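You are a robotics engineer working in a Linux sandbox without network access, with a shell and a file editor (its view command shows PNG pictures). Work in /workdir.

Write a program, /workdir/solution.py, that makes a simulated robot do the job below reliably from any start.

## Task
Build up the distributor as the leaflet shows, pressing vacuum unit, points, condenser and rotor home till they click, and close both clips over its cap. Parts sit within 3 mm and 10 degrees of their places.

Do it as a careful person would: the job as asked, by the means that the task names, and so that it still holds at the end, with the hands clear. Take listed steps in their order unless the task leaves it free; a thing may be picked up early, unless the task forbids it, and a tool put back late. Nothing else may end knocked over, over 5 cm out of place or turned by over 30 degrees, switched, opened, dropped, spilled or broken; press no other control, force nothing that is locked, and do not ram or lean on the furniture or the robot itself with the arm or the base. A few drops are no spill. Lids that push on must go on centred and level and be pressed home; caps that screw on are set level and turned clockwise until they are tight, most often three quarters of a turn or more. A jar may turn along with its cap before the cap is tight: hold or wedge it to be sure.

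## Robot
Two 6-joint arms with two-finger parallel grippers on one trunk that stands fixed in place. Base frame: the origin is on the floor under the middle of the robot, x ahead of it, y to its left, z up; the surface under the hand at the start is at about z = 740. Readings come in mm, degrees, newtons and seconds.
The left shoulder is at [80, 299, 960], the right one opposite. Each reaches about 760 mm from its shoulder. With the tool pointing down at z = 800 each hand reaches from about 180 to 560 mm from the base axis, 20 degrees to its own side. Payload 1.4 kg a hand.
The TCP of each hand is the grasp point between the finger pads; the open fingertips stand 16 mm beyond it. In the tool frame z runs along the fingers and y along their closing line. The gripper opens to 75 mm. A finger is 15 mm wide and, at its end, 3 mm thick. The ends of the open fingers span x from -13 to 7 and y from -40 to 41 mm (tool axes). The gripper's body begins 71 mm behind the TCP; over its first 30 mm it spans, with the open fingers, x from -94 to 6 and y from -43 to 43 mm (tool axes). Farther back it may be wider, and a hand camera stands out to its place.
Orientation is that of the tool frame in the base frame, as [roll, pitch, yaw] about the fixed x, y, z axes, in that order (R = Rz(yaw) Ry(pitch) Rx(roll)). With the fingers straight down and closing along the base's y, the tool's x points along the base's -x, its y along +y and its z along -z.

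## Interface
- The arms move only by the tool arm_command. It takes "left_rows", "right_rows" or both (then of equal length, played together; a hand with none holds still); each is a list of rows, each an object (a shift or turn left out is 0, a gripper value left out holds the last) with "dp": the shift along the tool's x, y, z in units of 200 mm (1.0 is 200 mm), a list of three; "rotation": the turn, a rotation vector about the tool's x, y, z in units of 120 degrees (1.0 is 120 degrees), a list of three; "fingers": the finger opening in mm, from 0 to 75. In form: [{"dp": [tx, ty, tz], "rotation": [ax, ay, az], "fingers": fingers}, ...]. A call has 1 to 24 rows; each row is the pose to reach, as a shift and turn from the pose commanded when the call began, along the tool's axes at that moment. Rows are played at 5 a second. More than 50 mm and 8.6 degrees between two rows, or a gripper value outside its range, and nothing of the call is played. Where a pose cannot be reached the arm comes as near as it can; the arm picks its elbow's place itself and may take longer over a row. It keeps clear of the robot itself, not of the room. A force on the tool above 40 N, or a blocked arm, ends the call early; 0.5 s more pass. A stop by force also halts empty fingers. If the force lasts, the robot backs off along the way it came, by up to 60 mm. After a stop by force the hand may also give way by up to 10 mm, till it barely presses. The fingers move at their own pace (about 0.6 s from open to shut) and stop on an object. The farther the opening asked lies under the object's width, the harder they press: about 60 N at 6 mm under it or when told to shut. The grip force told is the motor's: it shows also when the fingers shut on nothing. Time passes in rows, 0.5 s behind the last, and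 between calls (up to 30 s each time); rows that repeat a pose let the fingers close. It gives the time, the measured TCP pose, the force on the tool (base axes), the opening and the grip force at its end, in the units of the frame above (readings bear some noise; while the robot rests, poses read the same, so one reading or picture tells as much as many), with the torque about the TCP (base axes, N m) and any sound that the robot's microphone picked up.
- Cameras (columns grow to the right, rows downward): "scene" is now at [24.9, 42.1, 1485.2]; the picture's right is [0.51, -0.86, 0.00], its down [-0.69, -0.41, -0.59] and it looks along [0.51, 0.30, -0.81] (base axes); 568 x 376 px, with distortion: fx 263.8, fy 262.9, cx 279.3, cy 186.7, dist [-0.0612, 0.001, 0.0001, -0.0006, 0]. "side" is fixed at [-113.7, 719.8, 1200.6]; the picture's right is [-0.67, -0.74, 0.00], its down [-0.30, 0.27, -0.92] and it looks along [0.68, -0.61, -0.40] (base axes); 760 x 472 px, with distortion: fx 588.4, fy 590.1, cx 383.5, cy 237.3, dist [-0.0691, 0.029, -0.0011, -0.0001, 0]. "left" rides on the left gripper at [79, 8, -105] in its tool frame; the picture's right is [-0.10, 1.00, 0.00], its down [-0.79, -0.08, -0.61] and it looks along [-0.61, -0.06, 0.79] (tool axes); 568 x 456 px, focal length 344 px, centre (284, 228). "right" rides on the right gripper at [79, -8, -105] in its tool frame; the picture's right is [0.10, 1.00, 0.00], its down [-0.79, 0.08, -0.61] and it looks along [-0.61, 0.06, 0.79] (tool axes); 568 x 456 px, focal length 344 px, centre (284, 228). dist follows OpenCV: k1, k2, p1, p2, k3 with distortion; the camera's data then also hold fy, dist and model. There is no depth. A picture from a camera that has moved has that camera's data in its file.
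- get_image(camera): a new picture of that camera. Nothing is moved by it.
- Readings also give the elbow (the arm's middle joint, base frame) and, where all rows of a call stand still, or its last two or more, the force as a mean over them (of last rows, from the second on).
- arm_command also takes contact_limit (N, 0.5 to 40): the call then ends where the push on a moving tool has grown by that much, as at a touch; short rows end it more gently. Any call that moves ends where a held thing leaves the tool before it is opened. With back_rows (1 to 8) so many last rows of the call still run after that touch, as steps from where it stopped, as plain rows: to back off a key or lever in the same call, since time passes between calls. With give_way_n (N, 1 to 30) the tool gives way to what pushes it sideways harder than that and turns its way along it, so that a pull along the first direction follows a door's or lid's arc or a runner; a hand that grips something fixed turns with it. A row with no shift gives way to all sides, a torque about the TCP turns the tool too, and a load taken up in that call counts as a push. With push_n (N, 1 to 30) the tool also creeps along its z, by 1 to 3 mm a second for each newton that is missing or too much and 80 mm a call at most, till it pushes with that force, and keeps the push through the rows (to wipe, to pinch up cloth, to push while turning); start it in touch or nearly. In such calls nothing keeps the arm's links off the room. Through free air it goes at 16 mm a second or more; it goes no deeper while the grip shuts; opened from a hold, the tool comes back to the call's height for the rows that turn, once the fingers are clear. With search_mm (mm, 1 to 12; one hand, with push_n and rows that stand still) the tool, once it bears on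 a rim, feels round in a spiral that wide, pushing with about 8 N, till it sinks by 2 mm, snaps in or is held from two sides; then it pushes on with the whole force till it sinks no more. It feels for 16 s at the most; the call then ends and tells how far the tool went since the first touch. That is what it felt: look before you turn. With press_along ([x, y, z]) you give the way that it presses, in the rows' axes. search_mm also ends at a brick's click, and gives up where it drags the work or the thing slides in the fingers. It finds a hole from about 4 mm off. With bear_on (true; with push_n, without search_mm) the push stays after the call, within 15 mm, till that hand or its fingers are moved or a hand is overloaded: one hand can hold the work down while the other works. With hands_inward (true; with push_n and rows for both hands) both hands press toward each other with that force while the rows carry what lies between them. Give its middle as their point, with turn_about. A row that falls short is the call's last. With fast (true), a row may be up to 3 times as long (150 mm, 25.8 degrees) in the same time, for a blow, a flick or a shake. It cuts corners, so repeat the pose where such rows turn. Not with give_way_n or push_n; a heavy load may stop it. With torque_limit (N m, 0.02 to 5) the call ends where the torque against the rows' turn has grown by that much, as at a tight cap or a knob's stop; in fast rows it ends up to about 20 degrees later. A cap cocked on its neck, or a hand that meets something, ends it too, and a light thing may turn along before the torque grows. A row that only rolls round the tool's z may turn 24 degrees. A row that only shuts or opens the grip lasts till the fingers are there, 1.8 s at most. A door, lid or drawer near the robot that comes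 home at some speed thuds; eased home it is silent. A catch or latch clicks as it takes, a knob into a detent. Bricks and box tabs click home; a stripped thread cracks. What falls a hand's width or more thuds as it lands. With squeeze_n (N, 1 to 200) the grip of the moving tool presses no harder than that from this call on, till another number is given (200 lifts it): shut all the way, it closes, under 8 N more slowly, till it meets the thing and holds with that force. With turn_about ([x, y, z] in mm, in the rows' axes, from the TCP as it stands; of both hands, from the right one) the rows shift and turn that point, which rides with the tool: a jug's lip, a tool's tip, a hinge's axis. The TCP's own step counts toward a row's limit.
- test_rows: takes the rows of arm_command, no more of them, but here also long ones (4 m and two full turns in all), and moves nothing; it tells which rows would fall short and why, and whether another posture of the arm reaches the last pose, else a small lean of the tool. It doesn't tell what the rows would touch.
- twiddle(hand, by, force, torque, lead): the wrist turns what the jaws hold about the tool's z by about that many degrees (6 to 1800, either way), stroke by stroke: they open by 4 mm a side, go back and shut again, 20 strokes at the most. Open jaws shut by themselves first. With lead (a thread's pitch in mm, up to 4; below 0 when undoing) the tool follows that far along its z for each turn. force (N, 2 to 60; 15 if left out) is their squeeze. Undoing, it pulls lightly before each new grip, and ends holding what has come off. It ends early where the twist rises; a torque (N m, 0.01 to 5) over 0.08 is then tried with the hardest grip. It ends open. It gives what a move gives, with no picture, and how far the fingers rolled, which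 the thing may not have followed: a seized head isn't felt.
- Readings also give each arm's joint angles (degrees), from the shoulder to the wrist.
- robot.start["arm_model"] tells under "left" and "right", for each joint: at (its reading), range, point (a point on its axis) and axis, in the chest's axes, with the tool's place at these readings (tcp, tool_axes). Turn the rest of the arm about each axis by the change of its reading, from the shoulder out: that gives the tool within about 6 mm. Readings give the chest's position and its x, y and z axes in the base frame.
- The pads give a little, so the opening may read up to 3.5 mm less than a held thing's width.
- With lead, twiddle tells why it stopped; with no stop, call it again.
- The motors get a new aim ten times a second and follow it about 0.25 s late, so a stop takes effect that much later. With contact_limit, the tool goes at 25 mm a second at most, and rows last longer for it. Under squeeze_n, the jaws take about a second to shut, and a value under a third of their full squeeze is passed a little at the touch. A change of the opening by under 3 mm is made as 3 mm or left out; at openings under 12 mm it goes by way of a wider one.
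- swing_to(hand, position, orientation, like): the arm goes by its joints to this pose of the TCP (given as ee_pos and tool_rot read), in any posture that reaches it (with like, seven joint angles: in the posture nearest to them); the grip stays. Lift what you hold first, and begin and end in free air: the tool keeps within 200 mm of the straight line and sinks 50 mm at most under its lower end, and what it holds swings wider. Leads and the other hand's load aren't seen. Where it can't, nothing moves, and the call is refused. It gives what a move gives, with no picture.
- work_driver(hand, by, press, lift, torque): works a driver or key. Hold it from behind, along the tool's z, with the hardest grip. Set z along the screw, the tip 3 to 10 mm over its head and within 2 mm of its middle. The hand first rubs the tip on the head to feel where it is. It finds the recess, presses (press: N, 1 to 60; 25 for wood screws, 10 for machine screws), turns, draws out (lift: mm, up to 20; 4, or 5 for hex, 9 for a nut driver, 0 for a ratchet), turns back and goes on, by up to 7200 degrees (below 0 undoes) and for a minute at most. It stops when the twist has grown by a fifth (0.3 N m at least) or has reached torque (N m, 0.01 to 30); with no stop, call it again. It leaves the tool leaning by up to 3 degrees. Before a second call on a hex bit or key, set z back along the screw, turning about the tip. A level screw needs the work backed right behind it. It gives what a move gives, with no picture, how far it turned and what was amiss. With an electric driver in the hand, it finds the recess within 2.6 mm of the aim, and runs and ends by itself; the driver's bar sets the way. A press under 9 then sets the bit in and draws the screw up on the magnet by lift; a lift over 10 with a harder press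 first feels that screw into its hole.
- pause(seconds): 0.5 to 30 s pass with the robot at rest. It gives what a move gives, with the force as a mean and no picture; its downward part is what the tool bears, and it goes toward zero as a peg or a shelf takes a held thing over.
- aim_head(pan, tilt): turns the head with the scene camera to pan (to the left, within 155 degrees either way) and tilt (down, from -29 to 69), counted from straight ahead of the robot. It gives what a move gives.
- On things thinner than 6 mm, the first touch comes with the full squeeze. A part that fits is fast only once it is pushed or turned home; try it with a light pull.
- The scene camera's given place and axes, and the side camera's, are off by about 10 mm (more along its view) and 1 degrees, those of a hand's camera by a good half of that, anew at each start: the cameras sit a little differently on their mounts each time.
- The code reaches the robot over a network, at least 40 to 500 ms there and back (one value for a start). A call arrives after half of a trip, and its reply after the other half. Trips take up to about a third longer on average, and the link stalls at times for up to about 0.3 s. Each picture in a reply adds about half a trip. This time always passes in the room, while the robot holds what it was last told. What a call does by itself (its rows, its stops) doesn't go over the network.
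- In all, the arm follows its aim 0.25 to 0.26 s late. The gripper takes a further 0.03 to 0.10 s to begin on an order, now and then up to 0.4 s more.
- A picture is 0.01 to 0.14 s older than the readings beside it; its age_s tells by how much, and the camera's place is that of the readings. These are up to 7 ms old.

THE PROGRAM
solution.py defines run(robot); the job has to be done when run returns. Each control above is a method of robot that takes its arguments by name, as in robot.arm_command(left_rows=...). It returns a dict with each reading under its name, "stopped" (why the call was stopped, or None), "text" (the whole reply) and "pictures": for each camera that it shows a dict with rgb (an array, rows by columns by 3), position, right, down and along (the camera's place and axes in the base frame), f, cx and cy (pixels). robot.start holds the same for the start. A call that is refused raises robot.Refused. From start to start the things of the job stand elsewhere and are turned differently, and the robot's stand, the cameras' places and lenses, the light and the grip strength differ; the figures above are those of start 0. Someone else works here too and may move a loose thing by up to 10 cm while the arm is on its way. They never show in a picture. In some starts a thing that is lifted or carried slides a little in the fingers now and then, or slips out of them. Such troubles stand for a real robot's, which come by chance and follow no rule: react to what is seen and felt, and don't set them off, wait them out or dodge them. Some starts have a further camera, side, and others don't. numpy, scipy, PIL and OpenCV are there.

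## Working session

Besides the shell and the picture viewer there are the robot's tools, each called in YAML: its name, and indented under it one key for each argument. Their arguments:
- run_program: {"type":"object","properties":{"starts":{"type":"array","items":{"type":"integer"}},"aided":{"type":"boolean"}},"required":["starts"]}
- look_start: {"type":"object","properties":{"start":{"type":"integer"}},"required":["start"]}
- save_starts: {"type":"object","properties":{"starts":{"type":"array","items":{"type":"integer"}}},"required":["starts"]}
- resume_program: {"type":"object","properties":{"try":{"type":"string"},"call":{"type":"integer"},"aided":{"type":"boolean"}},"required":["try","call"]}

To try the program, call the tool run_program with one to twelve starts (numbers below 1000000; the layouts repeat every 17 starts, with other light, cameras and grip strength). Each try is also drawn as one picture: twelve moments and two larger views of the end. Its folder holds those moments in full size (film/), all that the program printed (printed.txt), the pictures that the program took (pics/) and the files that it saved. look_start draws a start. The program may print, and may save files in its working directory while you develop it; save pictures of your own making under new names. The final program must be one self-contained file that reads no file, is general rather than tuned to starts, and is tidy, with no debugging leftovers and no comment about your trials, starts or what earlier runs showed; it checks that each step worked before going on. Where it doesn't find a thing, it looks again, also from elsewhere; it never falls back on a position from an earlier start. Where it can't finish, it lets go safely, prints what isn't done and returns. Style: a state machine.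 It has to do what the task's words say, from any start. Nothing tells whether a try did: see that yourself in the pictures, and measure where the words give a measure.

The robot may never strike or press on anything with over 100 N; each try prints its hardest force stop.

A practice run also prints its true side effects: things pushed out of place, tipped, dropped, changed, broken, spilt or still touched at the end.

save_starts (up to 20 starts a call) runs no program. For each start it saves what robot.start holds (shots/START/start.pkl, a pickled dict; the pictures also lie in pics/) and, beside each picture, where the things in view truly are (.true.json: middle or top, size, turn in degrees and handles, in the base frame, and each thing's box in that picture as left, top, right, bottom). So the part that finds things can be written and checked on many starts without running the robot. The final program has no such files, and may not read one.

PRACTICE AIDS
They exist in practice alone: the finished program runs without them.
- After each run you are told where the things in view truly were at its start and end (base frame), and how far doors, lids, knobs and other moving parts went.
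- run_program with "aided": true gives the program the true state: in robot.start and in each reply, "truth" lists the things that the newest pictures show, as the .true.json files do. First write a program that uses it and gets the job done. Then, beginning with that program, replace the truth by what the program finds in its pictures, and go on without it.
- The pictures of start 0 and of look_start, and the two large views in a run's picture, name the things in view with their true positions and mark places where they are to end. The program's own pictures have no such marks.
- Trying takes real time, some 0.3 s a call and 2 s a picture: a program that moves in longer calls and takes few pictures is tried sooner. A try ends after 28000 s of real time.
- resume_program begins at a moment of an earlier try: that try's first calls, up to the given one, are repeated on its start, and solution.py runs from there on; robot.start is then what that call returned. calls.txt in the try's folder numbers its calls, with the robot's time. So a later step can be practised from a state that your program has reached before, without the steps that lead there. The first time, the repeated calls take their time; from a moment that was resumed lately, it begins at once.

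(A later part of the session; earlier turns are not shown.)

```bash
cd /workdir && wc -l src/*.py && cat build.sh mk.sh lg.sh && cat src/a_geom.py src/b_models.py
```

```text
   199 src/a_geom.py
   164 src/b_models.py
   326 src/c_fit.py
   278 src/d_arm.py
   343 src/e_world.py
   423 src/f_plan.py
   169 src/g_crew.py
   554 src/h_job.py
    86 src/kin0.py
   132 src/z_dev.py
  2674 total
#!/bin/bash
# usage: build.sh [extra files]
cd /workdir; python3 - "$@" <<'P'
import sys,glob
fs=sorted(glob.glob('src/[a-h]_*.py'))+sys.argv[1:]
open('solution.py','w').write('\n\n'.join(open(f).read().strip('\n')+'\n' for f in fs))
P
python3 -m py_compile solution.py
#!/bin/bash
# usage: mk.sh UNTIL_STEP [RUN CALL]
cd /workdir; cat > exp/cur.py <<Q
def run(robot):
    import traceback
    tap = Tap(robot); t = time.process_time(); RES = "$2"
    if RES: job, state = restore(tap, RES, "$3")
    else: job = Job(tap); state = job.start
    try:
        while state and job.step < $1:
            describe(job, state); checkpoint(job, state); was = state.__name__
            try: state = state()
            except Setback as setback:
                note('SETBACK', was, setback); state = job.after(setback)
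                if "$STOP": break
            if was == 'check' and "$GALLERY": gallery(job)
        if state: checkpoint(job, state); note('END', state.__name__)
    except Exception: note(traceback.format_exc()); print(traceback.format_exc()[-300:])
    print('step', job.step, 'calls', DEV['calls'], 'pics', DEV['pics'], 'cpu', round(time.process_time() - t))
Q
./build.sh src/z_dev.py exp/cur.py
#!/bin/bash
# lg.sh RUN [pattern to drop]
F=/workdir/runs/$1/log.txt; [ -f $F ] || F=$(ls /workdir/runs/$1*/log.txt | head -1)
grep -v "${2:-saw . housing}" $F | sed -e 's/  */ /g' -e 's/\[ /[/g' -e 's/ noise.*//' -e 's/ t[0-9]* p/ p/' | cut -c1-190
import contextlib
import itertools
import math

import cv2
import numpy as np
from scipy.spatial import cKDTree
from scipy.spatial.transform import Rotation

# ----------------------------------------------------------------------------------------------
# Poses: 4 x 4 matrices, millimetres and degrees
# ----------------------------------------------------------------------------------------------

UP = np.array([0.0, 0.0, 1.0])
DOWN = np.diag([-1.0, 1.0, -1.0])
DEG = math.pi / 180
TABLE = 740.0


def sin(angle):
    return math.sin(angle * DEG)


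def cos(angle):
    return math.cos(angle * DEG)


def rx(a):
    return np.array([[1, 0, 0], [0, cos(a), -sin(a)], [0, sin(a), cos(a)]])


def ry(a):
    return np.array([[cos(a), 0, sin(a)], [0, 1, 0], [-sin(a), 0, cos(a)]])


def rz(a):
    return np.array([[cos(a), -sin(a), 0], [sin(a), cos(a), 0], [0, 0, 1]])


def pose(rot=None, at=(0, 0, 0)):
    result = np.eye(4)
    if rot is not None:
        result[:3, :3] = rot
    result[:3, 3] = at
    return result


def shift(x, y, z):
    return pose(at=(x, y, z))


def inv(frame):
    return pose(frame[:3, :3].T, -frame[:3, :3].T @ frame[:3, 3])


def carry(frame, points):
    return np.asarray(points, float) @ frame[:3, :3].T + frame[:3, 3]


def norm(vector):
    return float(np.linalg.norm(vector))


def unit(vector):
    return np.asarray(vector, float) / max(norm(vector), 1e-12)


def rotvec(rot):
    return cv2.Rodrigues(np.ascontiguousarray(rot[:3, :3]))[0].ravel() / DEG


def rotmat(vector):
    return cv2.Rodrigues(np.asarray(vector, float) * DEG)[0]


def step_pose(step):
    """The pose of six numbers: a shift and a rotation vector."""
    return pose(rotmat(step[3:]), step[:3])


def step_between(start, end):
    """The six numbers that lead from one pose to another, in the axes of the first."""
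    delta = inv(start) @ end
    return np.concatenate([delta[:3, 3], rotvec(delta)])


def adjoint(frame):
    """Turns a step in the axes of a frame into the same step in the axes that the frame is given in."""
    rot = frame[:3, :3]
    return np.block([[rot, np.cross(frame[:3, 3], rot.T).T * DEG], [np.zeros((3, 3)), rot]])


def blend(start, end, share):
    return start @ step_pose(step_between(start, end) * share)


def heading(vector):
    return math.atan2(vector[1], vector[0]) / DEG


def angle_between(a, b):
    return math.acos(np.clip(unit(a) @ unit(b), -1, 1)) / DEG


def wrap(angle, period=360):
    return (angle + period / 2) % period - period / 2


# ----------------------------------------------------------------------------------------------
# Meshes
# ----------------------------------------------------------------------------------------------


class Mesh:
    """Triangles with a material each, and the edges that they share."""

    def __init__(self, *solids):
        starts = np.cumsum([0] + [len(s[0]) for s in solids])
        self.points = np.vstack([s[0] for s in solids])
        faces = np.vstack([s[1] + start for s, start in zip(solids, starts)])
        material = np.concatenate([s[2] for s in solids])
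        corners = self.points[faces]
        normals = np.cross(corners[:, 1] - corners[:, 0], corners[:, 2] - corners[:, 0])
        area = np.linalg.norm(normals, axis=1) / 2
        real = area > 1e-6
        self.faces, self.material, self.area = faces[real], material[real], area[real]
        self.normals = normals[real] / (2 * self.area[:, None])
        sharing = {}
        for index, face in enumerate(self.faces.tolist()):
            for a, b in zip(face, face[1:] + face[:1]):
                sharing.setdefault((min(a, b), max(a, b)), []).append(index)
        table = np.array([[*edge, *both] for edge, both in sharing.items() if len(both) == 2])
        bend = np.sum(self.normals[table[:, 2]] * self.normals[table[:, 3]], axis=1)
        sharp = (bend < cos(28)) | (self.material[table[:, 2]] != self.material[table[:, 3]])
        useful = sharp | (bend < 0.99999)
        self.edges, self.edge_faces, self.sharp = table[useful, :2], table[useful, 2:], sharp[useful]
        self.low, self.high = self.points.min(axis=0), self.points.max(axis=0)
        self.middle = (self.low + self.high) / 2
        self.radius = float(np.linalg.norm(self.points - self.middle, axis=1).max())
        self.clouds = {}

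    def cloud(self, pace):
        """Points all over the surface, about so far apart."""
        if pace not in self.clouds:
            random = np.random.default_rng(0)
            count = int(8 * self.area.sum() / pace ** 2)
            corners = self.points[self.faces[random.choice(len(self.area), count, p=self.area / self.area.sum())]]
            points = np.vstack([self.points, np.einsum("nk,nkj->nj", random.dirichlet([1, 1, 1], count), corners)])
            self.clouds[pace] = points[np.unique(np.floor(points / pace), axis=0, return_index=True)[1]]
        return self.clouds[pace]


def loft(rings, material, caps=True):
    """A skin over rings of points, each counter-clockwise as seen from the next."""
    count = len(rings[0])
    materials = material if isinstance(material, list) else [material] * (len(rings) - 1)
    here = np.arange(count)
    beside = (here + 1) % count
    faces, kinds = [], []
    for level, kind in enumerate(materials):
        a, b = here + level * count, beside + level * count
        faces += [np.stack([a, b, b + count], 1), np.stack([a, b + count, a + count], 1)]
        kinds += [kind] * (2 * count)
    if caps:
        fan = np.stack([np.zeros(count - 2, int), here[1:-1], here[2:]], 1)
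        faces += [fan[:, ::-1], fan + (len(rings) - 1) * count]
        kinds += [materials[0]] * (count - 2) + [materials[-1]] * (count - 2)
    return np.vstack(rings).astype(float), np.vstack(faces), np.array(kinds)


def lathe(profile, material, sides=20, caps=True):
    """A solid of revolution about z from (radius, height) pairs."""
    turn = np.arange(sides) * 2 * math.pi / sides
    return loft([np.stack([r * np.cos(turn), r * np.sin(turn), np.full(sides, z)], 1)
                 for r, z in profile], material, caps)


def rectangle(x0, x1, y0, y1, z):
    return np.array([[x0, y0, z], [x1, y0, z], [x1, y1, z], [x0, y1, z]], float)


def box(x0, x1, y0, y1, z0, z1, material):
    return loft([rectangle(x0, x1, y0, y1, z0), rectangle(x0, x1, y0, y1, z1)], material)


def placed(solid, rot=None, at=(0, 0, 0)):
    return carry(pose(rot, at), solid[0]), solid[1], solid[2]


def flatted(solid, low=-np.inf, high=np.inf):
    """The solid with flats cut at two values of x."""
    points = solid[0].copy()
    points[:, 0] = np.clip(points[:, 0], low, high)
    return points, solid[1], solid[2]


def both_ways(*solids):
    """The solids and their copies after half a turn about z."""
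    return [placed(solid, rz(turn)) for turn in (0, 180) for solid in solids]
# ----------------------------------------------------------------------------------------------
# The things of the job. The housing's origin is on the bench under its bowl; its vacuum socket
# opens toward -x and its clips stand at +y and -y.
# ----------------------------------------------------------------------------------------------

BENCH, ALLOY, BLUE, STEEL, DARK, BRASS, RED, ORANGE, MAROON, BLACK, BEECH, PAPER = range(12)

CLIP_PIVOT = (0, 56.2, 66)
CLIP_OPEN = 75
FINGER_Z = np.array([-71, -62, -50, -35, -20, -8, 2, 10, 16])
FINGER_FAR = np.array([-94, -92, -64.6, -48.8, -35.8, -24.9, -15.3, -8.2, -2.8])
FINGER_REACH = np.array([-96, -96, -91, -56.5, -38.3, -27.5, -17.6, -10.2, -5.6])
FINGER_NEAR = 7.8
FINGER_THICK = np.array([24, 24, 22.4, 16.7, 10.5, 7.2, 5, 3.8, 2.2])


def housing_solids():
    flat = np.radians(np.linspace(-35.7, 35.7, 9))
    bowl = [(14, 58), (14, 68), (46.1, 68), (46.1, 84), (43, 84), (41.6, 82.6), (41.6, 74), (7.8, 74),
            (6.2, 72.4), (6.2, 44)]
    socket = [(10.8, 20), (10.8, 43.5), (6.2, 43.5), (6.1, 43.4), (6.1, 29.5)]
    return [box(-48, 48, -62, 62, 0, 7.6, BLUE), box(-21, 21, -23.4, 23.4, 7.6, 33, BLUE),
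            lathe(bowl, [ALLOY] * 8 + [BLACK], 48), placed(lathe(socket, [ALLOY] * 3 + [BLACK]), ry(-90), (0, 0, 54)),
            loft([np.stack([41.6 * np.cos(flat), 41.6 * np.sin(flat), 0 * flat + z], 1) for z in (74, 81.4)], ALLOY),
            *both_ways(box(45.75, 49.7, -10.9, 10.9, 70, 82.4, ALLOY), box(7, 9, 44, 60, 60.4, 69.2, ALLOY),
                       box(-9, -7, 44, 60, 60.4, 69.2, ALLOY),
                       *[placed(lathe([(4.9, 7.6), (4.9, 8.6)], STEEL, 14), at=(35.6, y, 0)) for y in (-50.2, 50.2)])]


def clip_solids():
    return [box(-5.9, 5.9, -0.7, 0.7, 0, 34.6, STEEL), box(-5.9, 5.9, -6.4, 0, 32.4, 34.6, STEEL),
            placed(box(-5.9, 5.9, -0.7, 0.7, 0, 13, STEEL), rx(-40), (0, 0, 36))]


def vacuum_solids():
    profile = [(2.1, -62.6), (3.7, -57), (3, -57), (3, -49.6), (16.5, -48), (21.9, -43.8), (21.9, -38.4),
               (22.6, -38.4), (22.6, -35.3), (21.9, -35.3), (21.9, -29.3), (18.3, -26.4), (9.9, -24.9),
               (9.9, -12.7), (5.9, -12.7), (5.9, 0)]
    return [placed(lathe(profile, [BRASS] * 14 + [STEEL], 28), ry(90))]


def plate_solids():
    def pocket(y, a, b):
        return loft([rectangle(-a - wall, a + wall, y - b - wall, y + b + wall, z)
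                     for wall, z in ((1.1, 4), (1.1, 8.4), (0, 7.3), (0, 4))], STEEL, caps=False)

    return [flatted(lathe([(7.5, 0), (41, 0), (41, 4), (7.5, 4)], STEEL, 48, caps=False), high=33),
            lathe([(11.6, 4), (11.6, 18), (7.5, 18), (6.3, 16.5), (6.3, 0)], BRASS, 24, caps=False),
            pocket(25.5, 14.75, 7.75), pocket(-25.5, 12.7, 8.65),
            *[placed(lathe([(3, 4), (3, 5.1)], STEEL, 12), at=(x, 0, 0)) for x in (-32.1, 25.1)]]


def points_solids():
    def rod(radius, length, turn, at, material):
        return placed(lathe([(radius, 0), (radius, length)], material, 10), rz(turn) @ ry(90), at)

    return [box(-14, 14, -7, 7, 0, 3.2, STEEL), box(-13.9, -3.2, -6.7, 6.7, 3.2, 16.7, RED),
            box(11.1, 14, -6.9, 6.9, 3.2, 16.8, STEEL), box(-3.2, 11.1, 4, 6.9, 3.2, 15, STEEL),
            placed(lathe([(2.3, 16.7), (2.3, 17)], BRASS, 12), at=(-8.5, 0, 0)), rod(1.8, 4, 0, (7.1, 0, 13), STEEL),
            rod(1.4, 7, -5, (-3.2, -3, 13), ORANGE), rod(1.4, 5, 40, (3.3, -3.5, 13), ORANGE)]


def condenser_solids():
    half = [(4.7, 12), (4.7, 11), (7.1, 11), (7.9, 10.2), (7.9, 3.85), (8.1, 3.85)]
    can = lathe([(r, -z) for r, z in half] + half[::-1], [BLACK] + [STEEL] * 3 + [BLUE] * 3 + [STEEL] * 3 + [BLACK])
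    return [box(-12, 12, -8, 8, 0, 1.7, STEEL), placed(can, ry(90), (0, 0, 8.8)),
            box(-3.9, 3.9, -8.2, 8.2, 1.7, 7.5, STEEL)]


def shaft_solids():
    stem = [(5.9, 6.3), (5.9, 59), (9.75, 59), (9.75, 69), (35, 69), (35, 72), (12.6, 72), (12.6, 76.9),
            (5.8, 76.9), (5.8, 84.3), (4.6, 84.3), (4.6, 92.5), (3.2, 94)]
    return [flatted(lathe([(5.9, 0), (5.9, 6.3)], STEEL), -2.05, 2.05),
            lathe(stem, [STEEL] * 3 + [DARK] * 3 + [STEEL] * 6, 32),
            *both_ways(placed(lathe([(2.2, 72), (2.2, 81.7), (0.7, 83.3)], STEEL, 10), at=(0, 22, 0)),
                       placed(lathe([(1.65, 72), (1.65, 77)], STEEL, 8), at=(31.3, -10.7, 0)))]


def weight_solids():
    def section(inner, outer):
        return np.array([[*inner, 0], [*inner, 8.5], [*outer, 8.5], [*outer, 0]])

    nose = [section((22 - 7.65 * cos(a), -7.65 * sin(a)), (22 + 7.65 * cos(a), -7.65 * sin(a))) for a in (80, 60, 40, 20)]
    body = [section((14.3 * cos(a), 14.3 * sin(a)), (29.6 * cos(a), 29.6 * sin(a))) for a in np.linspace(0, 95, 13)]
    return [loft(nose + body, DARK), placed(lathe([(2.7, -0.05), (2.7, 8.55)], BLACK, 12), at=(22, 0, 0))]


def rotor_solids():
    return [lathe([(12, 0), (12, 16.7)], ORANGE, 28), box(0, 27.6, -6.7, 6.7, 9.9, 16.7, ORANGE),
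            box(-3.3, 30.5, -3.4, 3.4, 16.7, 17.9, BRASS)]


def cap_solids():
    def tower(radius, low, top):
        return lathe([(radius, low), (radius, top), (3.2, top), (3.2, top - 8)], [MAROON, MAROON, BLACK], 16)

    wall = [(50.5, 0), (50.5, 6.2), (47.6, 10.7), (44.2, 64.5), (39, 67.7), (22, 70), (8, 72)]
    return [lathe(wall, MAROON, 48), tower(8.6, 70, 99.7),
            *[placed(tower(6, 64.5, 81.6), at=rz(60 * k) @ [33, 0, 0]) for k in range(6)]]


def lug_solids():
    return both_ways(box(-7.8, 7.8, 44, 53, 13.3, 21, MAROON))


def block_solids():
    return [box(-22, 22, -22, 22, 0, 40, BEECH), lathe([(7, 35), (7, 40.05)], BLACK, 16)]


def leaflet_solids():
    return [placed(box(0, 2, -210, 210, 0, 297, PAPER), ry(27))]


def hand_mesh(opening):
    inner = opening / 2 + np.array([2, 2, 1.5, 1, 0.5, 0, 0, 0, 0])
    back = opening / 2 + np.array([2, 2, 3, 2.3, 1.5, 0.7, 0, 0, 0])
    edge = [8, 8, 8, 7, 6, 5, 4, 3, 1.5]
    rings = [np.array([[FINGER_FAR[k], back[k], z], [6.4, inner[k], z], [FINGER_NEAR, inner[k] + FINGER_THICK[k], z],
                       [FINGER_FAR[k], back[k] + edge[k], z]]) for k, z in enumerate(FINGER_Z)]
    return Mesh(loft(rings, BLACK), loft([ring[::-1] * [1, -1, 1] for ring in rings], BLACK),
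                box(-94, 8, -70, 70, -90, -64, BLACK))


class Kind:
    """A kind of thing: its shape and the ways in which it can lie on the bench."""

    def __init__(self, name, solids, key, weight=0.0, rests=(np.eye(3),), period=360, lookalike=360, axis=None):
        self.name, self.mesh, self.key, self.weight = name, Mesh(*solids), key, weight
        self.period, self.lookalike, self.axis = period, lookalike, axis
        self.rests = [self.resting(rot) for rot in rests]
        self.cloud = self.mesh.cloud(1.2 + self.mesh.radius / 32)
        self.tree = cKDTree(self.cloud)

    def resting(self, rot):
        """The pose with this turn that has the thing's middle over the origin and its foot at z = 0."""
        x, y, _ = rot @ self.mesh.middle
        return pose(rot, (-x, -y, -(self.mesh.points @ rot[2]).min()))

    def lying_near(self, frame):
        """The pose of rest on the bench that is nearest to a frame."""
        rot = frame[:3, :3]
        if self.axis is None:
            up = max((rot @ rest[2, :3] for rest in self.rests), key=lambda up: up[2])
            rot = rotmat(unit(np.cross(up, UP)) * angle_between(up, UP)) @ rot
        elif self is VACUUM:
            rot = rz(heading(rot[:, 0])) @ ry(angle_between(rot[:, 0], UP) - 90)
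        return shift(*carry(frame, self.mesh.middle)[:2], TABLE) @ self.resting(rot)


LEVEL = np.eye(3)
HOUSING = Kind("housing", housing_solids(), BLUE)
CLIP = Kind("clip", clip_solids(), STEEL)
LEAFLET = Kind("leaflet", leaflet_solids(), PAPER)
BLOCK = Kind("block", block_solids(), BEECH, period=90)
VACUUM = Kind("vacuum unit", vacuum_solids(), BRASS, 0.6, (LEVEL, ry(28), ry(-46)), axis=(1, 0, 0))
PLATE = Kind("plate", plate_solids(), STEEL, 1.8, lookalike=20)
POINTS = Kind("points", points_solids(), RED, 0.2, (rx(90), rx(-90), LEVEL, rx(180), ry(90), ry(-90)))
CONDENSER = Kind("condenser", condenser_solids(), STEEL, 0.2, (LEVEL, rx(90)), period=180)
SHAFT = Kind("shaft", shaft_solids(), DARK, 1.8, (ry(65), LEVEL, ry(20), ry(40), ry(145)), period=180, lookalike=30,
             axis=(0, 0, 1))
WEIGHT = Kind("weight", weight_solids(), DARK, 0.4, (LEVEL, rx(180)))
ROTOR = Kind("rotor", rotor_solids(), ORANGE, 0.15, (LEVEL, rx(180), rx(90), rx(-90)))
CAP = Kind("cap", cap_solids() + lug_solids(), MAROON, 1.5, period=180, lookalike=20)
BARE_CAP, LUGS = Mesh(*cap_solids()), Mesh(*lug_solids())
```

```bash
cd /workdir && cat src/f_plan.py
```

```text
# ----------------------------------------------------------------------------------------------
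# Planning: room for the hand, routes, viewpoints, grasps and the seats of the parts
# ----------------------------------------------------------------------------------------------

HAND_CORNERS = np.array([[x, side * thick, z] for z, far, thick in zip(FINGER_Z, FINGER_REACH, FINGER_THICK)
                         for x in (far, FINGER_NEAR) for side in (-1, 1)])
CAMERA_MIDDLE, CAMERA_RADIUS = np.array([84, 0, -112]), 25
CAMERA_CORNERS = np.array([[x, y, z] for x, z in ((92, -103), (105, -116)) for y in (-25, 25)])
STAND_FRONT, STAND_TOP = 161, 856
FINGERTIP, SHOVE_OPENING, HOVER = np.array([2.5, 0, 16]), 6, 55


def box_gap(points, low, high):
    return np.linalg.norm(np.maximum(np.maximum(low - points, points - high), 0), axis=1)


def hand_gap(points, opening):
    """The least distance from the hand to points in the tool's axes."""
    x, y, z = points.T
    beside = np.abs(y) - opening / 2
    finger = np.array([np.maximum(0.74 * (np.interp(z, FINGER_Z, FINGER_REACH) - x), x - FINGER_NEAR),
                       np.maximum(-beside, beside - np.interp(z, FINGER_Z, FINGER_THICK)), np.maximum(z - 16, -71 - z)])
    finger = np.linalg.norm(np.maximum(finger, 0), axis=0) + np.minimum(finger.max(axis=0), 0)
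    body = box_gap(points, (-94, -50, -105), (12, 50, -66))
    motor = box_gap(points, (-44, 0, -170), (-44, 0, -105)) - 38
    camera = box_gap(points, (0, -8, CAMERA_MIDDLE[2]), CAMERA_MIDDLE + (0, 8, 0)) - CAMERA_RADIUS
    return float(min(finger.min(), body.min(), motor.min(), camera.min()))


def hand_corners(opening):
    return HAND_CORNERS + np.sign(HAND_CORNERS * [0, 1, 0]) * opening / 2


def bench_gap(tool, opening):
    """The height of the hand's lowest point over the bench."""
    lowest = min((hand_corners(opening) @ tool[2, :3]).min(), CAMERA_MIDDLE @ tool[2, :3] - CAMERA_RADIUS)
    return lowest + tool[2, 3] - TABLE


def stand_gap(arm, joints, opening):
    """The room between the hand and the robot's own stand, as the robot reckons it."""
    x, _, z = carry(link_frames(arm.side, joints)[6], np.vstack([hand_corners(opening), CAMERA_CORNERS])).T
    return np.maximum(x - STAND_FRONT, z - STAND_TOP).min()


def things_gap(things, tool, opening, enough=30):
    """The least distance from the hand to some things; more than enough is not told apart."""
    gap, back = enough, inv(tool)
    for thing in things:
        if hand_gap(carry(back, thing.middle)[None], opening) < thing.kind.mesh.radius + gap:
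            gap = min(gap, hand_gap(carry(back @ thing.frame, thing.kind.cloud), opening))
    return gap


def points_gap(things, points, enough):
    gap = enough
    for thing in things:
        local = carry(inv(thing.frame), points)
        local = local[box_gap(local, thing.kind.mesh.low, thing.kind.mesh.high) < gap]
        if len(local):
            gap = min(gap, thing.kind.tree.query(local, distance_upper_bound=gap)[0].min())
    return gap


def arm_gap(things, arm, joints, opening, floor=0):
    """The room that the arm and its load have at these joint angles."""
    frames = arm.true_frames(joints)
    tool, forearm = frames[6], np.linspace(frames[2, :3, 3], frames[3, :3, 3], 6)
    gap = min(bench_gap(tool, opening) - floor, things_gap(things, tool, opening), stand_gap(arm, joints, opening) - 4,
              points_gap(things, np.vstack([forearm, frames[4, :3, 3]]), 80) - 50)
    if arm.load:
        mesh = arm.load.kind.mesh
        points = carry(tool @ arm.load.frame, mesh.cloud(mesh.radius / 5))
        gap = min(gap, points[:, 2].min() - TABLE - floor, points_gap(things, points, 30))
    return gap


def raised(arm, tool, height):
    """Joint angles that hold the tool so much higher, drawn in as far as the arm's reach demands."""
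    inward = unit((arm.foot - tool[:3, 3]) * [1, 1, 0])
    for drawn in np.arange(0, 2.01, 0.125) * height:
        joints = arm.joints_for(shift(*(height * UP + drawn * inward)) @ tool)
        if joint_room(joints) > 1:
            return joints
    return None


def route(things, arm, goal, floor=0, care=1.0):
    """Joint angles that lead clear of everything to the goal: up, across and down."""
    start, opening = arm.joints, arm.opening
    ends = [(joints, arm.tool_at(joints), arm_gap(things, arm, joints, opening, floor)) for joints in (start, goal)]

    def clear(a, b):
        way = step_between(arm.tool_at(a), arm.tool_at(b))
        for joints in np.linspace(a, b, math.ceil(max(norm(way[:3]) / 15, np.abs(b - a).max() / 5)) + 1)[1:]:
            place = arm.tool_at(joints)[:3, 3]
            needed = min(24, *(min(gap - 2, 5) + 0.15 * max(norm((place - tool[:3, 3]) * [1, 1, 0.3]) - 12, 0)
                               for _, tool, gap in ends))
            if arm_gap(things, arm, joints, opening, floor) < min(needed, care * needed):
                return False
        return True

    cruise = 160 if norm((ends[0][1] - ends[1][1])[:2, 3]) > 60 else 0
    for level in TABLE + np.concatenate([np.arange(cruise, 361, 40), np.arange(cruise - 40, -1, -40)]):
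        corners = [joints if tool[2, 3] > level else raised(arm, tool, level - tool[2, 3]) for joints, tool, _ in ends]
        if all(corner is not None for corner in corners):
            path = [start, *corners, goal]
            if clear(*corners) and clear(*path[:2]) and clear(*path[2:]):
                return path[1:]
    return None


def viewpoints(things, arm, point, distance, floor=0):
    """Joint angles from which the arm's camera shows a point clear of the fingers, the best first."""
    found, outward = [], heading(point - arm.foot)
    for turn, tilt in itertools.product(range(-100, 101, 25), (-15, 0, 15, 30, 42)):
        rot = rz(outward + turn) @ ry(-tilt) @ DOWN
        eye = point - distance * rot @ [-sin(19), 0, cos(19)]
        joints = arm.joints_for(pose(rot, eye - rot @ arm.mount[:3, 3]))
        if joint_room(joints) > 4 and arm_gap(things, arm, joints, arm.opening, floor) > 20:
            hidden = points_gap([t for t in things if norm(t.middle - point) > t.kind.mesh.radius],
                                np.linspace(point, eye, 25)[2:], 15) < 15
            found.append((abs(turn) / 100 + abs(tilt - 5) / 30 + 3 * hidden, joints))
    return sorted(found, key=lambda entry: entry[0])


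class Grasp:
    """A way to hold a part: the tool's pose in the part's axes. A firm one will do for seating it."""

    def __init__(self, tool, middle, width, play, cost=0.0, firm=True):
        self.tool, self.middle, self.width, self.play, self.cost, self.firm = tool, middle, width, play, cost, firm
        self.opening, self.square, self.shifted = width + 2 * play, tool, False

    def skewed(self, kind, frame):
        """Rougher grasps of the part at a frame, turned about the vertical and leaning sideways."""
        up, most = frame[2, :3], 0 if kind in ROUND_GRIPS else min(20, 520 / self.width)
        level = unit(np.cross(up, self.tool[:3, 1]))
        for turn, lean in itertools.product({0, -most, most}, range(-28, 29, 7)):
            tool = pose(rotmat(up * turn) @ rotmat(level * lean), self.middle) @ shift(*-self.middle) @ self.tool
            tool = shift(*(up * max(0, 1 - bench_gap(frame @ tool, self.opening)))) @ tool
            x, y, z = carry(inv(tool), kind.cloud).T
            bitten = y[(z < 13.5) & (np.abs(x - FINGERTIP[0]) < 6) & (np.abs(y) < self.opening / 2)]
            if (turn or lean) and len(bitten) and np.ptp(bitten) > self.width * cos(lean) - 1.5:
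                grasp = Grasp(tool, self.middle, self.width, self.play, self.cost + abs(turn) / 15 + abs(lean) / 8, False)
                grasp.square = self.tool
                yield grasp


def grasps(kind, middle, width, turns, tilts, depths, play=6, cost=0.0, firm=True, axes=LEVEL):
    """Grasps that come down on a point, closing along y turned about z and tilted about that line."""
    found = []
    for turn, tilt, depth in itertools.product(turns, tilts, depths):
        tool = pose(axes @ rz(turn) @ ry(tilt) @ DOWN, middle) @ shift(-2, 0, -depth)
        points = carry(inv(tool), kind.cloud)
        beside = points[np.abs(points[:, 1]) > width / 2 + 0.5]
        if hand_gap(points, width + 2 * play) > 0.9 and (kind is not ROTOR or not len(beside)
                                                         or hand_gap(beside, width) > 4):
            found.append(Grasp(tool, np.array(middle, float), width, play, cost + 0.15 * (depth - depths[0]), firm))
    return found


ROUND, HALVES, QUARTERS = range(0, 360, 15), (0, 180), (90, 270)
ALL_TILTS, SOME_TILTS = range(-180, 180, 9), (0, -10, 10, -20, 20, -30, 30, -40, 40, -48, 48)
ROUND_GRIPS = (PLATE, SHAFT, ROTOR, CAP)
TURN_IN_GRIP = (*ROUND_GRIPS, WEIGHT)
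GRASPS = {
    VACUUM: grasps(VACUUM, (-36.8, 0, 0), 45.6, HALVES, range(-72, 73, 6), (4,), play=8),
    PLATE: grasps(PLATE, (0, 0, 13), 23.2, range(0, 360, 45), SOME_TILTS, (9, 11, 13), play=4),
    POINTS: grasps(POINTS, (0, 0, 12), 28, QUARTERS, ALL_TILTS, (12.5, 14))
    + grasps(POINTS, (-8.5, 0, 9.5), 13.6, HALVES, ALL_TILTS, (11, 13), cost=1, firm=False)
    + grasps(POINTS, (-8.5, 0, 8.4), 17, HALVES, ALL_TILTS, (11, 13, 14.5), cost=1, firm=False, axes=rx(90)),
    CONDENSER: grasps(CONDENSER, (0, 0, 11), 24, QUARTERS, ALL_TILTS, (12.5, 13.5))
    + grasps(CONDENSER, (0, 0, 8.8), 16.4, HALVES, SOME_TILTS, (11, 13), cost=1, firm=False),
    SHAFT: grasps(SHAFT, (0, 0, 88), 11.6, ROUND, range(-60, 61, 10), (7, 10), play=4)
    + grasps(SHAFT, (0, 0, 45), 11.8, ROUND, (85, 100, 115, 130, -85, -100, -115, -130), (10,), cost=1, firm=False)
    + grasps(SHAFT, (0, 0, 88), 11.6, ROUND, (70, -70, 80, -80), (10,), play=4, cost=1, firm=False),
    WEIGHT: sum((grasps(WEIGHT, (22 * cos(a), 22 * sin(a), 5.5), 15.3, (a + 90, a + 270), SOME_TILTS, (12, 13.5), 5,
                        ((a - 42) / 24) ** 2, 15 < a < 75) for a in (10, 25, 40, 55, 70, 82)), [])
    + grasps(WEIGHT, (12.2, 11.8, 5.5), 46, (40, 220), SOME_TILTS, (12, 13.5), 5, cost=1.5, firm=False),
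    ROTOR: grasps(ROTOR, (0, 0, 9.5), 24, range(0, 360, 30), SOME_TILTS, (9, 12)),
    CAP: grasps(CAP, (0, 0, 89), 17.2, ROUND, SOME_TILTS, (3, 8), play=5),
}


class Seat:
    """Where a part belongs on its base and from which way it comes.

    Three distances from there tell where it meets the mouth, where it is surely inside, and
    where it is let go. A part that is turned in stands in its bore already."""

    def __init__(self, kind, base, frames, mouth, inside, let_go=0.0, way=-UP, clicks=False, turned_in=False,
                 tolerance=(2.2, 7.5)):
        self.kind, self.base, self.frames, self.way, self.tolerance = kind, base, frames, np.array(way, float), tolerance
        self.mouth, self.inside, self.let_go, self.clicks, self.turned_in = mouth, inside, let_go, clicks, turned_in


def turns_at(place, turns):
    return [pose(rz(turn), place) for turn in turns]


SEATS = [
    Seat(VACUUM, HOUSING, [shift(-30.8, 0, 54)], 12.7, 8.5, way=(1, 0, 0), clicks=True),
    Seat(PLATE, HOUSING, [shift(0, 0, 74)], 10, 4),
    Seat(POINTS, PLATE, [shift(0, 25.5, 4)], 4.4, 2.9, clicks=True),
    Seat(CONDENSER, PLATE, turns_at((0, -25.5, 4), HALVES), 4.4, 2.9, clicks=True),
    Seat(SHAFT, HOUSING, turns_at((0, 0, 39.3), ROUND), 52.7, 43, tolerance=(12, 12)),
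    Seat(SHAFT, HOUSING, turns_at((0, 0, 33.6), HALVES), 5.7, 2.8, turned_in=True),
    Seat(WEIGHT, SHAFT, turns_at((0, 0, 72), (90,)), 11.3, 8, let_go=5),
    Seat(WEIGHT, SHAFT, turns_at((0, 0, 72), (270,)), 11.3, 8, let_go=5),
    Seat(ROTOR, SHAFT, turns_at((0, 0, 84.3), (270,)), 9.7, 5, clicks=True),
    Seat(CAP, HOUSING, turns_at((0, 0, 78), HALVES), 6, 3),
]


class Move:
    """A part's way from where it lies: the arm, the grasp, and its seat or a stop on the bench.

    A part that is shoved is not held: the grasp is where the fingertips start behind it."""

    def __init__(self, cost, part, arm, grasp, goal, final=False, shoved=False):
        self.cost, self.part, self.arm, self.grasp, self.goal = cost, part, arm, grasp, goal
        self.final, self.shoved = final, shoved


def cheapest(costs, count):
    return dict(sorted(costs.items(), key=lambda item: item[1])[:count])


class Planner:
    """Finds a grasp that serves both where a part lies and at its seat, or else a stop between."""

    def __init__(self, arms, others, part, seat, base, shunned):
        self.arms, self.others, self.part, self.seat, self.base, self.shunned = arms, others, part, seat, base, shunned
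        self.lying = [thing for thing in others if thing.kind in GRASPS and not thing.aloft]
        self.way = base[:3, :3] @ seat.way
        self.choices = list(itertools.product(arms, GRASPS[part.kind]))

    @staticmethod
    def awkwardness(arm, tool, opening, rise):
        """The cost of a tool pose for an arm that must get there from a rise away."""
        joints = arm.joints_for(tool)
        if joint_room(joints) < 2.5 or joint_room(arm.joints_for(shift(*rise) @ tool)) < 0.5:
            return math.inf
        if tool[0, 3] < 350 and stand_gap(arm, joints, opening) < 12:
            return math.inf
        return ((angle_between(tool[:3, 2], -UP) / 35) ** 2 + max(0, 1 - joint_room(joints) / 15) * 2
                + max(0, 60 - joints[2]) / 25)

    def reachable(self, frame, choices, low=0.8):
        """The cost of those pairs of an arm and a grasp that get at the part over an empty bench."""
        costs = {}
        for arm, grasp in choices:
            tool = frame @ grasp.tool
            if tool[2, 2] < -0.6 and abs(tool[2, 1]) < 0.5 and bench_gap(tool, grasp.opening) > low:
                lean = abs(tool[2, 1])
                cost = self.awkwardness(arm, tool, grasp.opening, 10 * UP) + grasp.cost + 5 * lean
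                if cost < math.inf and (lean < 0.2 or not grasp.firm):
                    costs[arm, grasp] = cost
        return costs

    def room(self, tool, opening, rise=HOVER * UP, things=None):
        """The hand's least distance from things at a pose and on its way up from there."""
        gap = 10
        for share in (0, 0.2, 0.45, 0.7, 1):
            if gap > -1:
                gap = things_gap(self.others if things is None else things, shift(*(share * rise)) @ tool, opening, gap)
        return gap

    def screened(self, arm, frame, grasp):
        """How much other things keep the camera from seeing a part that the hand comes down on, from 0 to 1."""
        eye = (frame @ grasp.tool @ arm.mount)[:3, 3] + 30 * UP
        return 1 - points_gap(self.others, np.linspace(carry(frame, grasp.middle), eye, 14)[2:], 12) / 12

    def distrust(self, arm, grasp):
        """The cost of being like the grasps that have led to setbacks."""
        return 2 * sum(arm is other and norm(step_between(tool, grasp.tool)[3:]) < 22 for other, tool in self.shunned)

    def level_choices(self, up):
        """The pairs of an arm and a grasp that come from above and close level, given the part's upward way."""
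        return [(arm, grasp) for arm, grasp in self.choices
                if abs(up @ grasp.tool[:3, 1]) < 0.2 and up @ grasp.tool[:3, 2] < -0.6]

    def picks(self, frame=None, rough=True):
        """The cost of each way to pick the part up, with rough ways only where there is no good one."""
        def roomy(choices):
            costs = {}
            for (arm, grasp), cost in cheapest(self.reachable(frame, choices), None).items():
                room = self.room(frame @ grasp.tool, grasp.opening) if len(costs) < 200 else 0
                if room > 2:
                    costs[arm, grasp] = (cost + (10 - room) ** 2 / 12 + 4 * self.screened(arm, frame, grasp)
                                         + self.distrust(arm, grasp))
            return costs

        frame = self.part.frame if frame is None else frame
        level = self.level_choices(frame[2, :3])
        costs = roomy(level)
        if rough and min(costs.values(), default=math.inf) > 5:
            costs.update(roomy((arm, skewed) for arm, grasp in level for skewed in grasp.skewed(self.part.kind, frame)))
        return costs

    def blindness(self, arm, tool, goal):
        """The cost of a poor view of the seat from the camera."""
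        camera = shift(*(-self.way * self.seat.mouth)) @ tool @ arm.mount
        mouth = goal[:3, 3] - self.way * self.seat.mouth
        _, down, along = carry(inv(camera), mouth)
        steep = angle_between(mouth - camera[:3, 3], -UP)
        return max(0, -down / along - 0.35) * 25 + max(0, steep - 60) / 10 + max(0, 18 - steep) / 4

    def seatings(self, choices, enough=12, least_room=0.3):
        """The cheapest moves by which these pairs of an arm and a grasp seat the part."""
        options, rise = [], -self.way * (self.seat.mouth + 12)
        for ((arm, grasp), before), frame in itertools.product(choices.items(), self.seat.frames):
            goal = self.base @ frame
            tool = shift(*(-self.way * self.seat.let_go)) @ goal @ grasp.tool
            if grasp.firm and tool[2, 2] < -0.6 and bench_gap(tool, grasp.opening) > 4:
                cost = before + self.awkwardness(arm, tool, grasp.opening, rise)
                if cost < math.inf:
                    cost += self.blindness(arm, tool, goal)
                    options.append((Move(cost, self.part, arm, grasp, goal, final=True), tool))
        moves = {}
        for move, tool in sorted(options, key=lambda option: option[0].cost):
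            if len(moves) < enough and (move.arm, move.grasp) not in moves:
                room = self.room(tool, move.grasp.width + 2, rise)
                if room > least_room and self.room(tool, move.grasp.opening, 2 * rise, self.lying) > 6 + least_room:
                    move.cost += max(0, 4 - room) / 2
                    moves[move.arm, move.grasp] = move
        return moves

    def ways_down(self, now):
        """The turns in which a part that lay so may be let go on the bench, each with the one it comes to rest in."""
        kind = self.part.kind
        if kind is SHAFT:
            now = ry(65) @ rz(heading((-now[2, 0], now[2, 1])))
        yield now, now
        for rest in (rest[:3, :3] for rest in kind.rests if kind in (POINTS, CONDENSER, ROTOR)):
            if abs(rest[2] @ now[2]) < 0.5 and rest[2, 2] > now[2, 2] - 0.5:
                yield rest @ rotmat(unit(np.cross(now[2], rest[2])) * 24), rest

    def prospects(self, rest):
        """What remains to be done after each way to pick the part from this turn: seat it, or tip it farther up."""
        choices = self.level_choices(rest[2])
        costs = {choice: move.cost for choice, move in self.seatings(dict.fromkeys(choices, 0), 60).items()}
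        for held, then in self.ways_down(rest):
            frame = shift(0, 0, TABLE) @ self.part.kind.resting(held)
            for arm, grasp in choices if then[2, 2] > rest[2, 2] + 0.5 else []:
                tool = frame @ grasp.tool
                if tool[2, 2] < -0.7 and abs(tool[2, 1]) < 0.2 and bench_gap(tool, grasp.opening) > -1:
                    costs.setdefault((arm, grasp), 16 - 8 * then[2, 2])
        return costs

    def relay(self, picks, spots):
        """The move to the stop on the bench from which the seat is best reached, or None."""
        picks, best, kind = cheapest(picks, 50), None, self.part.kind
        for held, rest in self.ways_down(kind.lying_near(self.part.frame)[:3, :3]):
            prospects = self.prospects(rest)
            for spot, turn in itertools.product(spots, range(0, 360, 30)):
                goal = pose(rz(turn), spot) @ kind.resting(held)
                puts = {choice: cost + picks[choice] for choice, cost in self.reachable(goal, picks, -1).items()}
                if puts and norm(step_between(self.part.frame, goal)) > 25:
                    onward = self.reachable(pose(rz(turn), spot) @ kind.resting(rest), prospects)
                    onward = sorted(cost + prospects[choice] for choice, cost in onward.items())
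                    onward = np.mean(onward[:4]) if len(onward) > 1 else 30 + abs(spot[1]) / 100
                    for (arm, grasp), cost in cheapest(puts, 3).items():
                        if ((best is None or cost + onward < best.cost)
                                and self.room(goal @ grasp.tool, grasp.opening) > 9):
                            best = Move(cost + onward, self.part, arm, grasp, goal)
        return best

    def strokes(self, course, length):
        """The moves that shove the part so far along the bench with the fingertips, the cheapest first."""
        part, moves = self.part, []
        points = carry(part.frame, part.kind.cloud)
        centre, way = points.mean(axis=0) * [1, 1, 0], rz(course)[:, 0]
        along, across, _ = ((points - centre) @ rz(course)).T
        tip = centre + way * (along[np.abs(across) < 9].min() - 14) + (TABLE + 5) * UP
        for swing, lean, roll in itertools.product(range(0, 360, 30), (8, 20, 32, 44), range(0, 360, 30)):
            tool = pose(rz(swing) @ rx(lean) @ rz(roll) @ DOWN, tip) @ shift(*-FINGERTIP)
            tool = shift(0, 0, 2 - bench_gap(tool, SHOVE_OPENING)) @ tool
            for arm in self.arms if carry(tool, FINGERTIP)[2] < TABLE + 6 else []:
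                cost = sum(self.awkwardness(arm, shift(*(step * way)) @ tool, SHOVE_OPENING, 10 * UP)
                           for step in (0, length + 8)) / 2
                grasp = Grasp(inv(part.frame) @ tool, part.kind.mesh.middle, SHOVE_OPENING, 0)
                moves.append(Move(cost + self.distrust(arm, grasp), part, arm, grasp,
                                  shift(*((length + 8) * way)) @ part.frame, shoved=True))
        return sorted((move for move in moves if move.cost < math.inf), key=lambda move: move.cost)

    def shove(self):
        """The move that shoves a part which the fingers cannot get round to a better place, or None."""
        part, places = self.part, []
        points = carry(part.frame, part.kind.cloud)
        for course, length in itertools.product(range(0, 360, 30), (30, 60)):
            way = rz(course)[:, 0] * length
            gaps = [points_gap(self.others, points + share * way, 50) for share in (0, 0.3, 0.6, 1)]
            if min(gaps[1:]) > min(gaps[0], 8):
                picks = self.picks(shift(*way) @ part.frame, rough=False)
                far = min(norm(part.middle + way - arm.foot) for arm in self.arms)
                places.append((np.mean(sorted([*picks.values(), 12, 12, 12, 12])[:4]) - gaps[-1] / 10
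                               + max(0, far - 480) / 15 + length / 40, course, length))
        for _, course, length in sorted(places):
            for move in self.strokes(course, length):
                start, end = part.frame @ move.grasp.tool, move.goal @ move.grasp.tool
                if (self.room(start, SHOVE_OPENING, things=[part]) > 2
                        and all(self.room(blend(start, end, share), SHOVE_OPENING) > 4 for share in (0, 0.5, 1))):
                    return move
        return None

    def seat_is_open(self):
        """Whether the part and the hand have room at the seat."""
        goal, reach = self.base @ self.seat.frames[0], np.linspace(0, self.seat.mouth + 30, 4)
        passage = np.vstack([carry(goal, self.part.kind.cloud) - out * self.way for out in reach])
        return points_gap(self.lying, passage, 6) > 5 and self.seatings(dict.fromkeys(self.choices, 0), 1)

    def plan(self, spots):
        """The best move for the part, or None."""
        if not self.seat_is_open():
            return None
        picks = self.picks()
        move = min(self.seatings(picks).values(), key=lambda move: move.cost, default=None)
        if (move is None or move.cost > 7) and not self.seat.turned_in:
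            relay = self.relay(picks, spots)
            if relay and (move is None or relay.cost + 4 < move.cost):
                return relay
        return move
```

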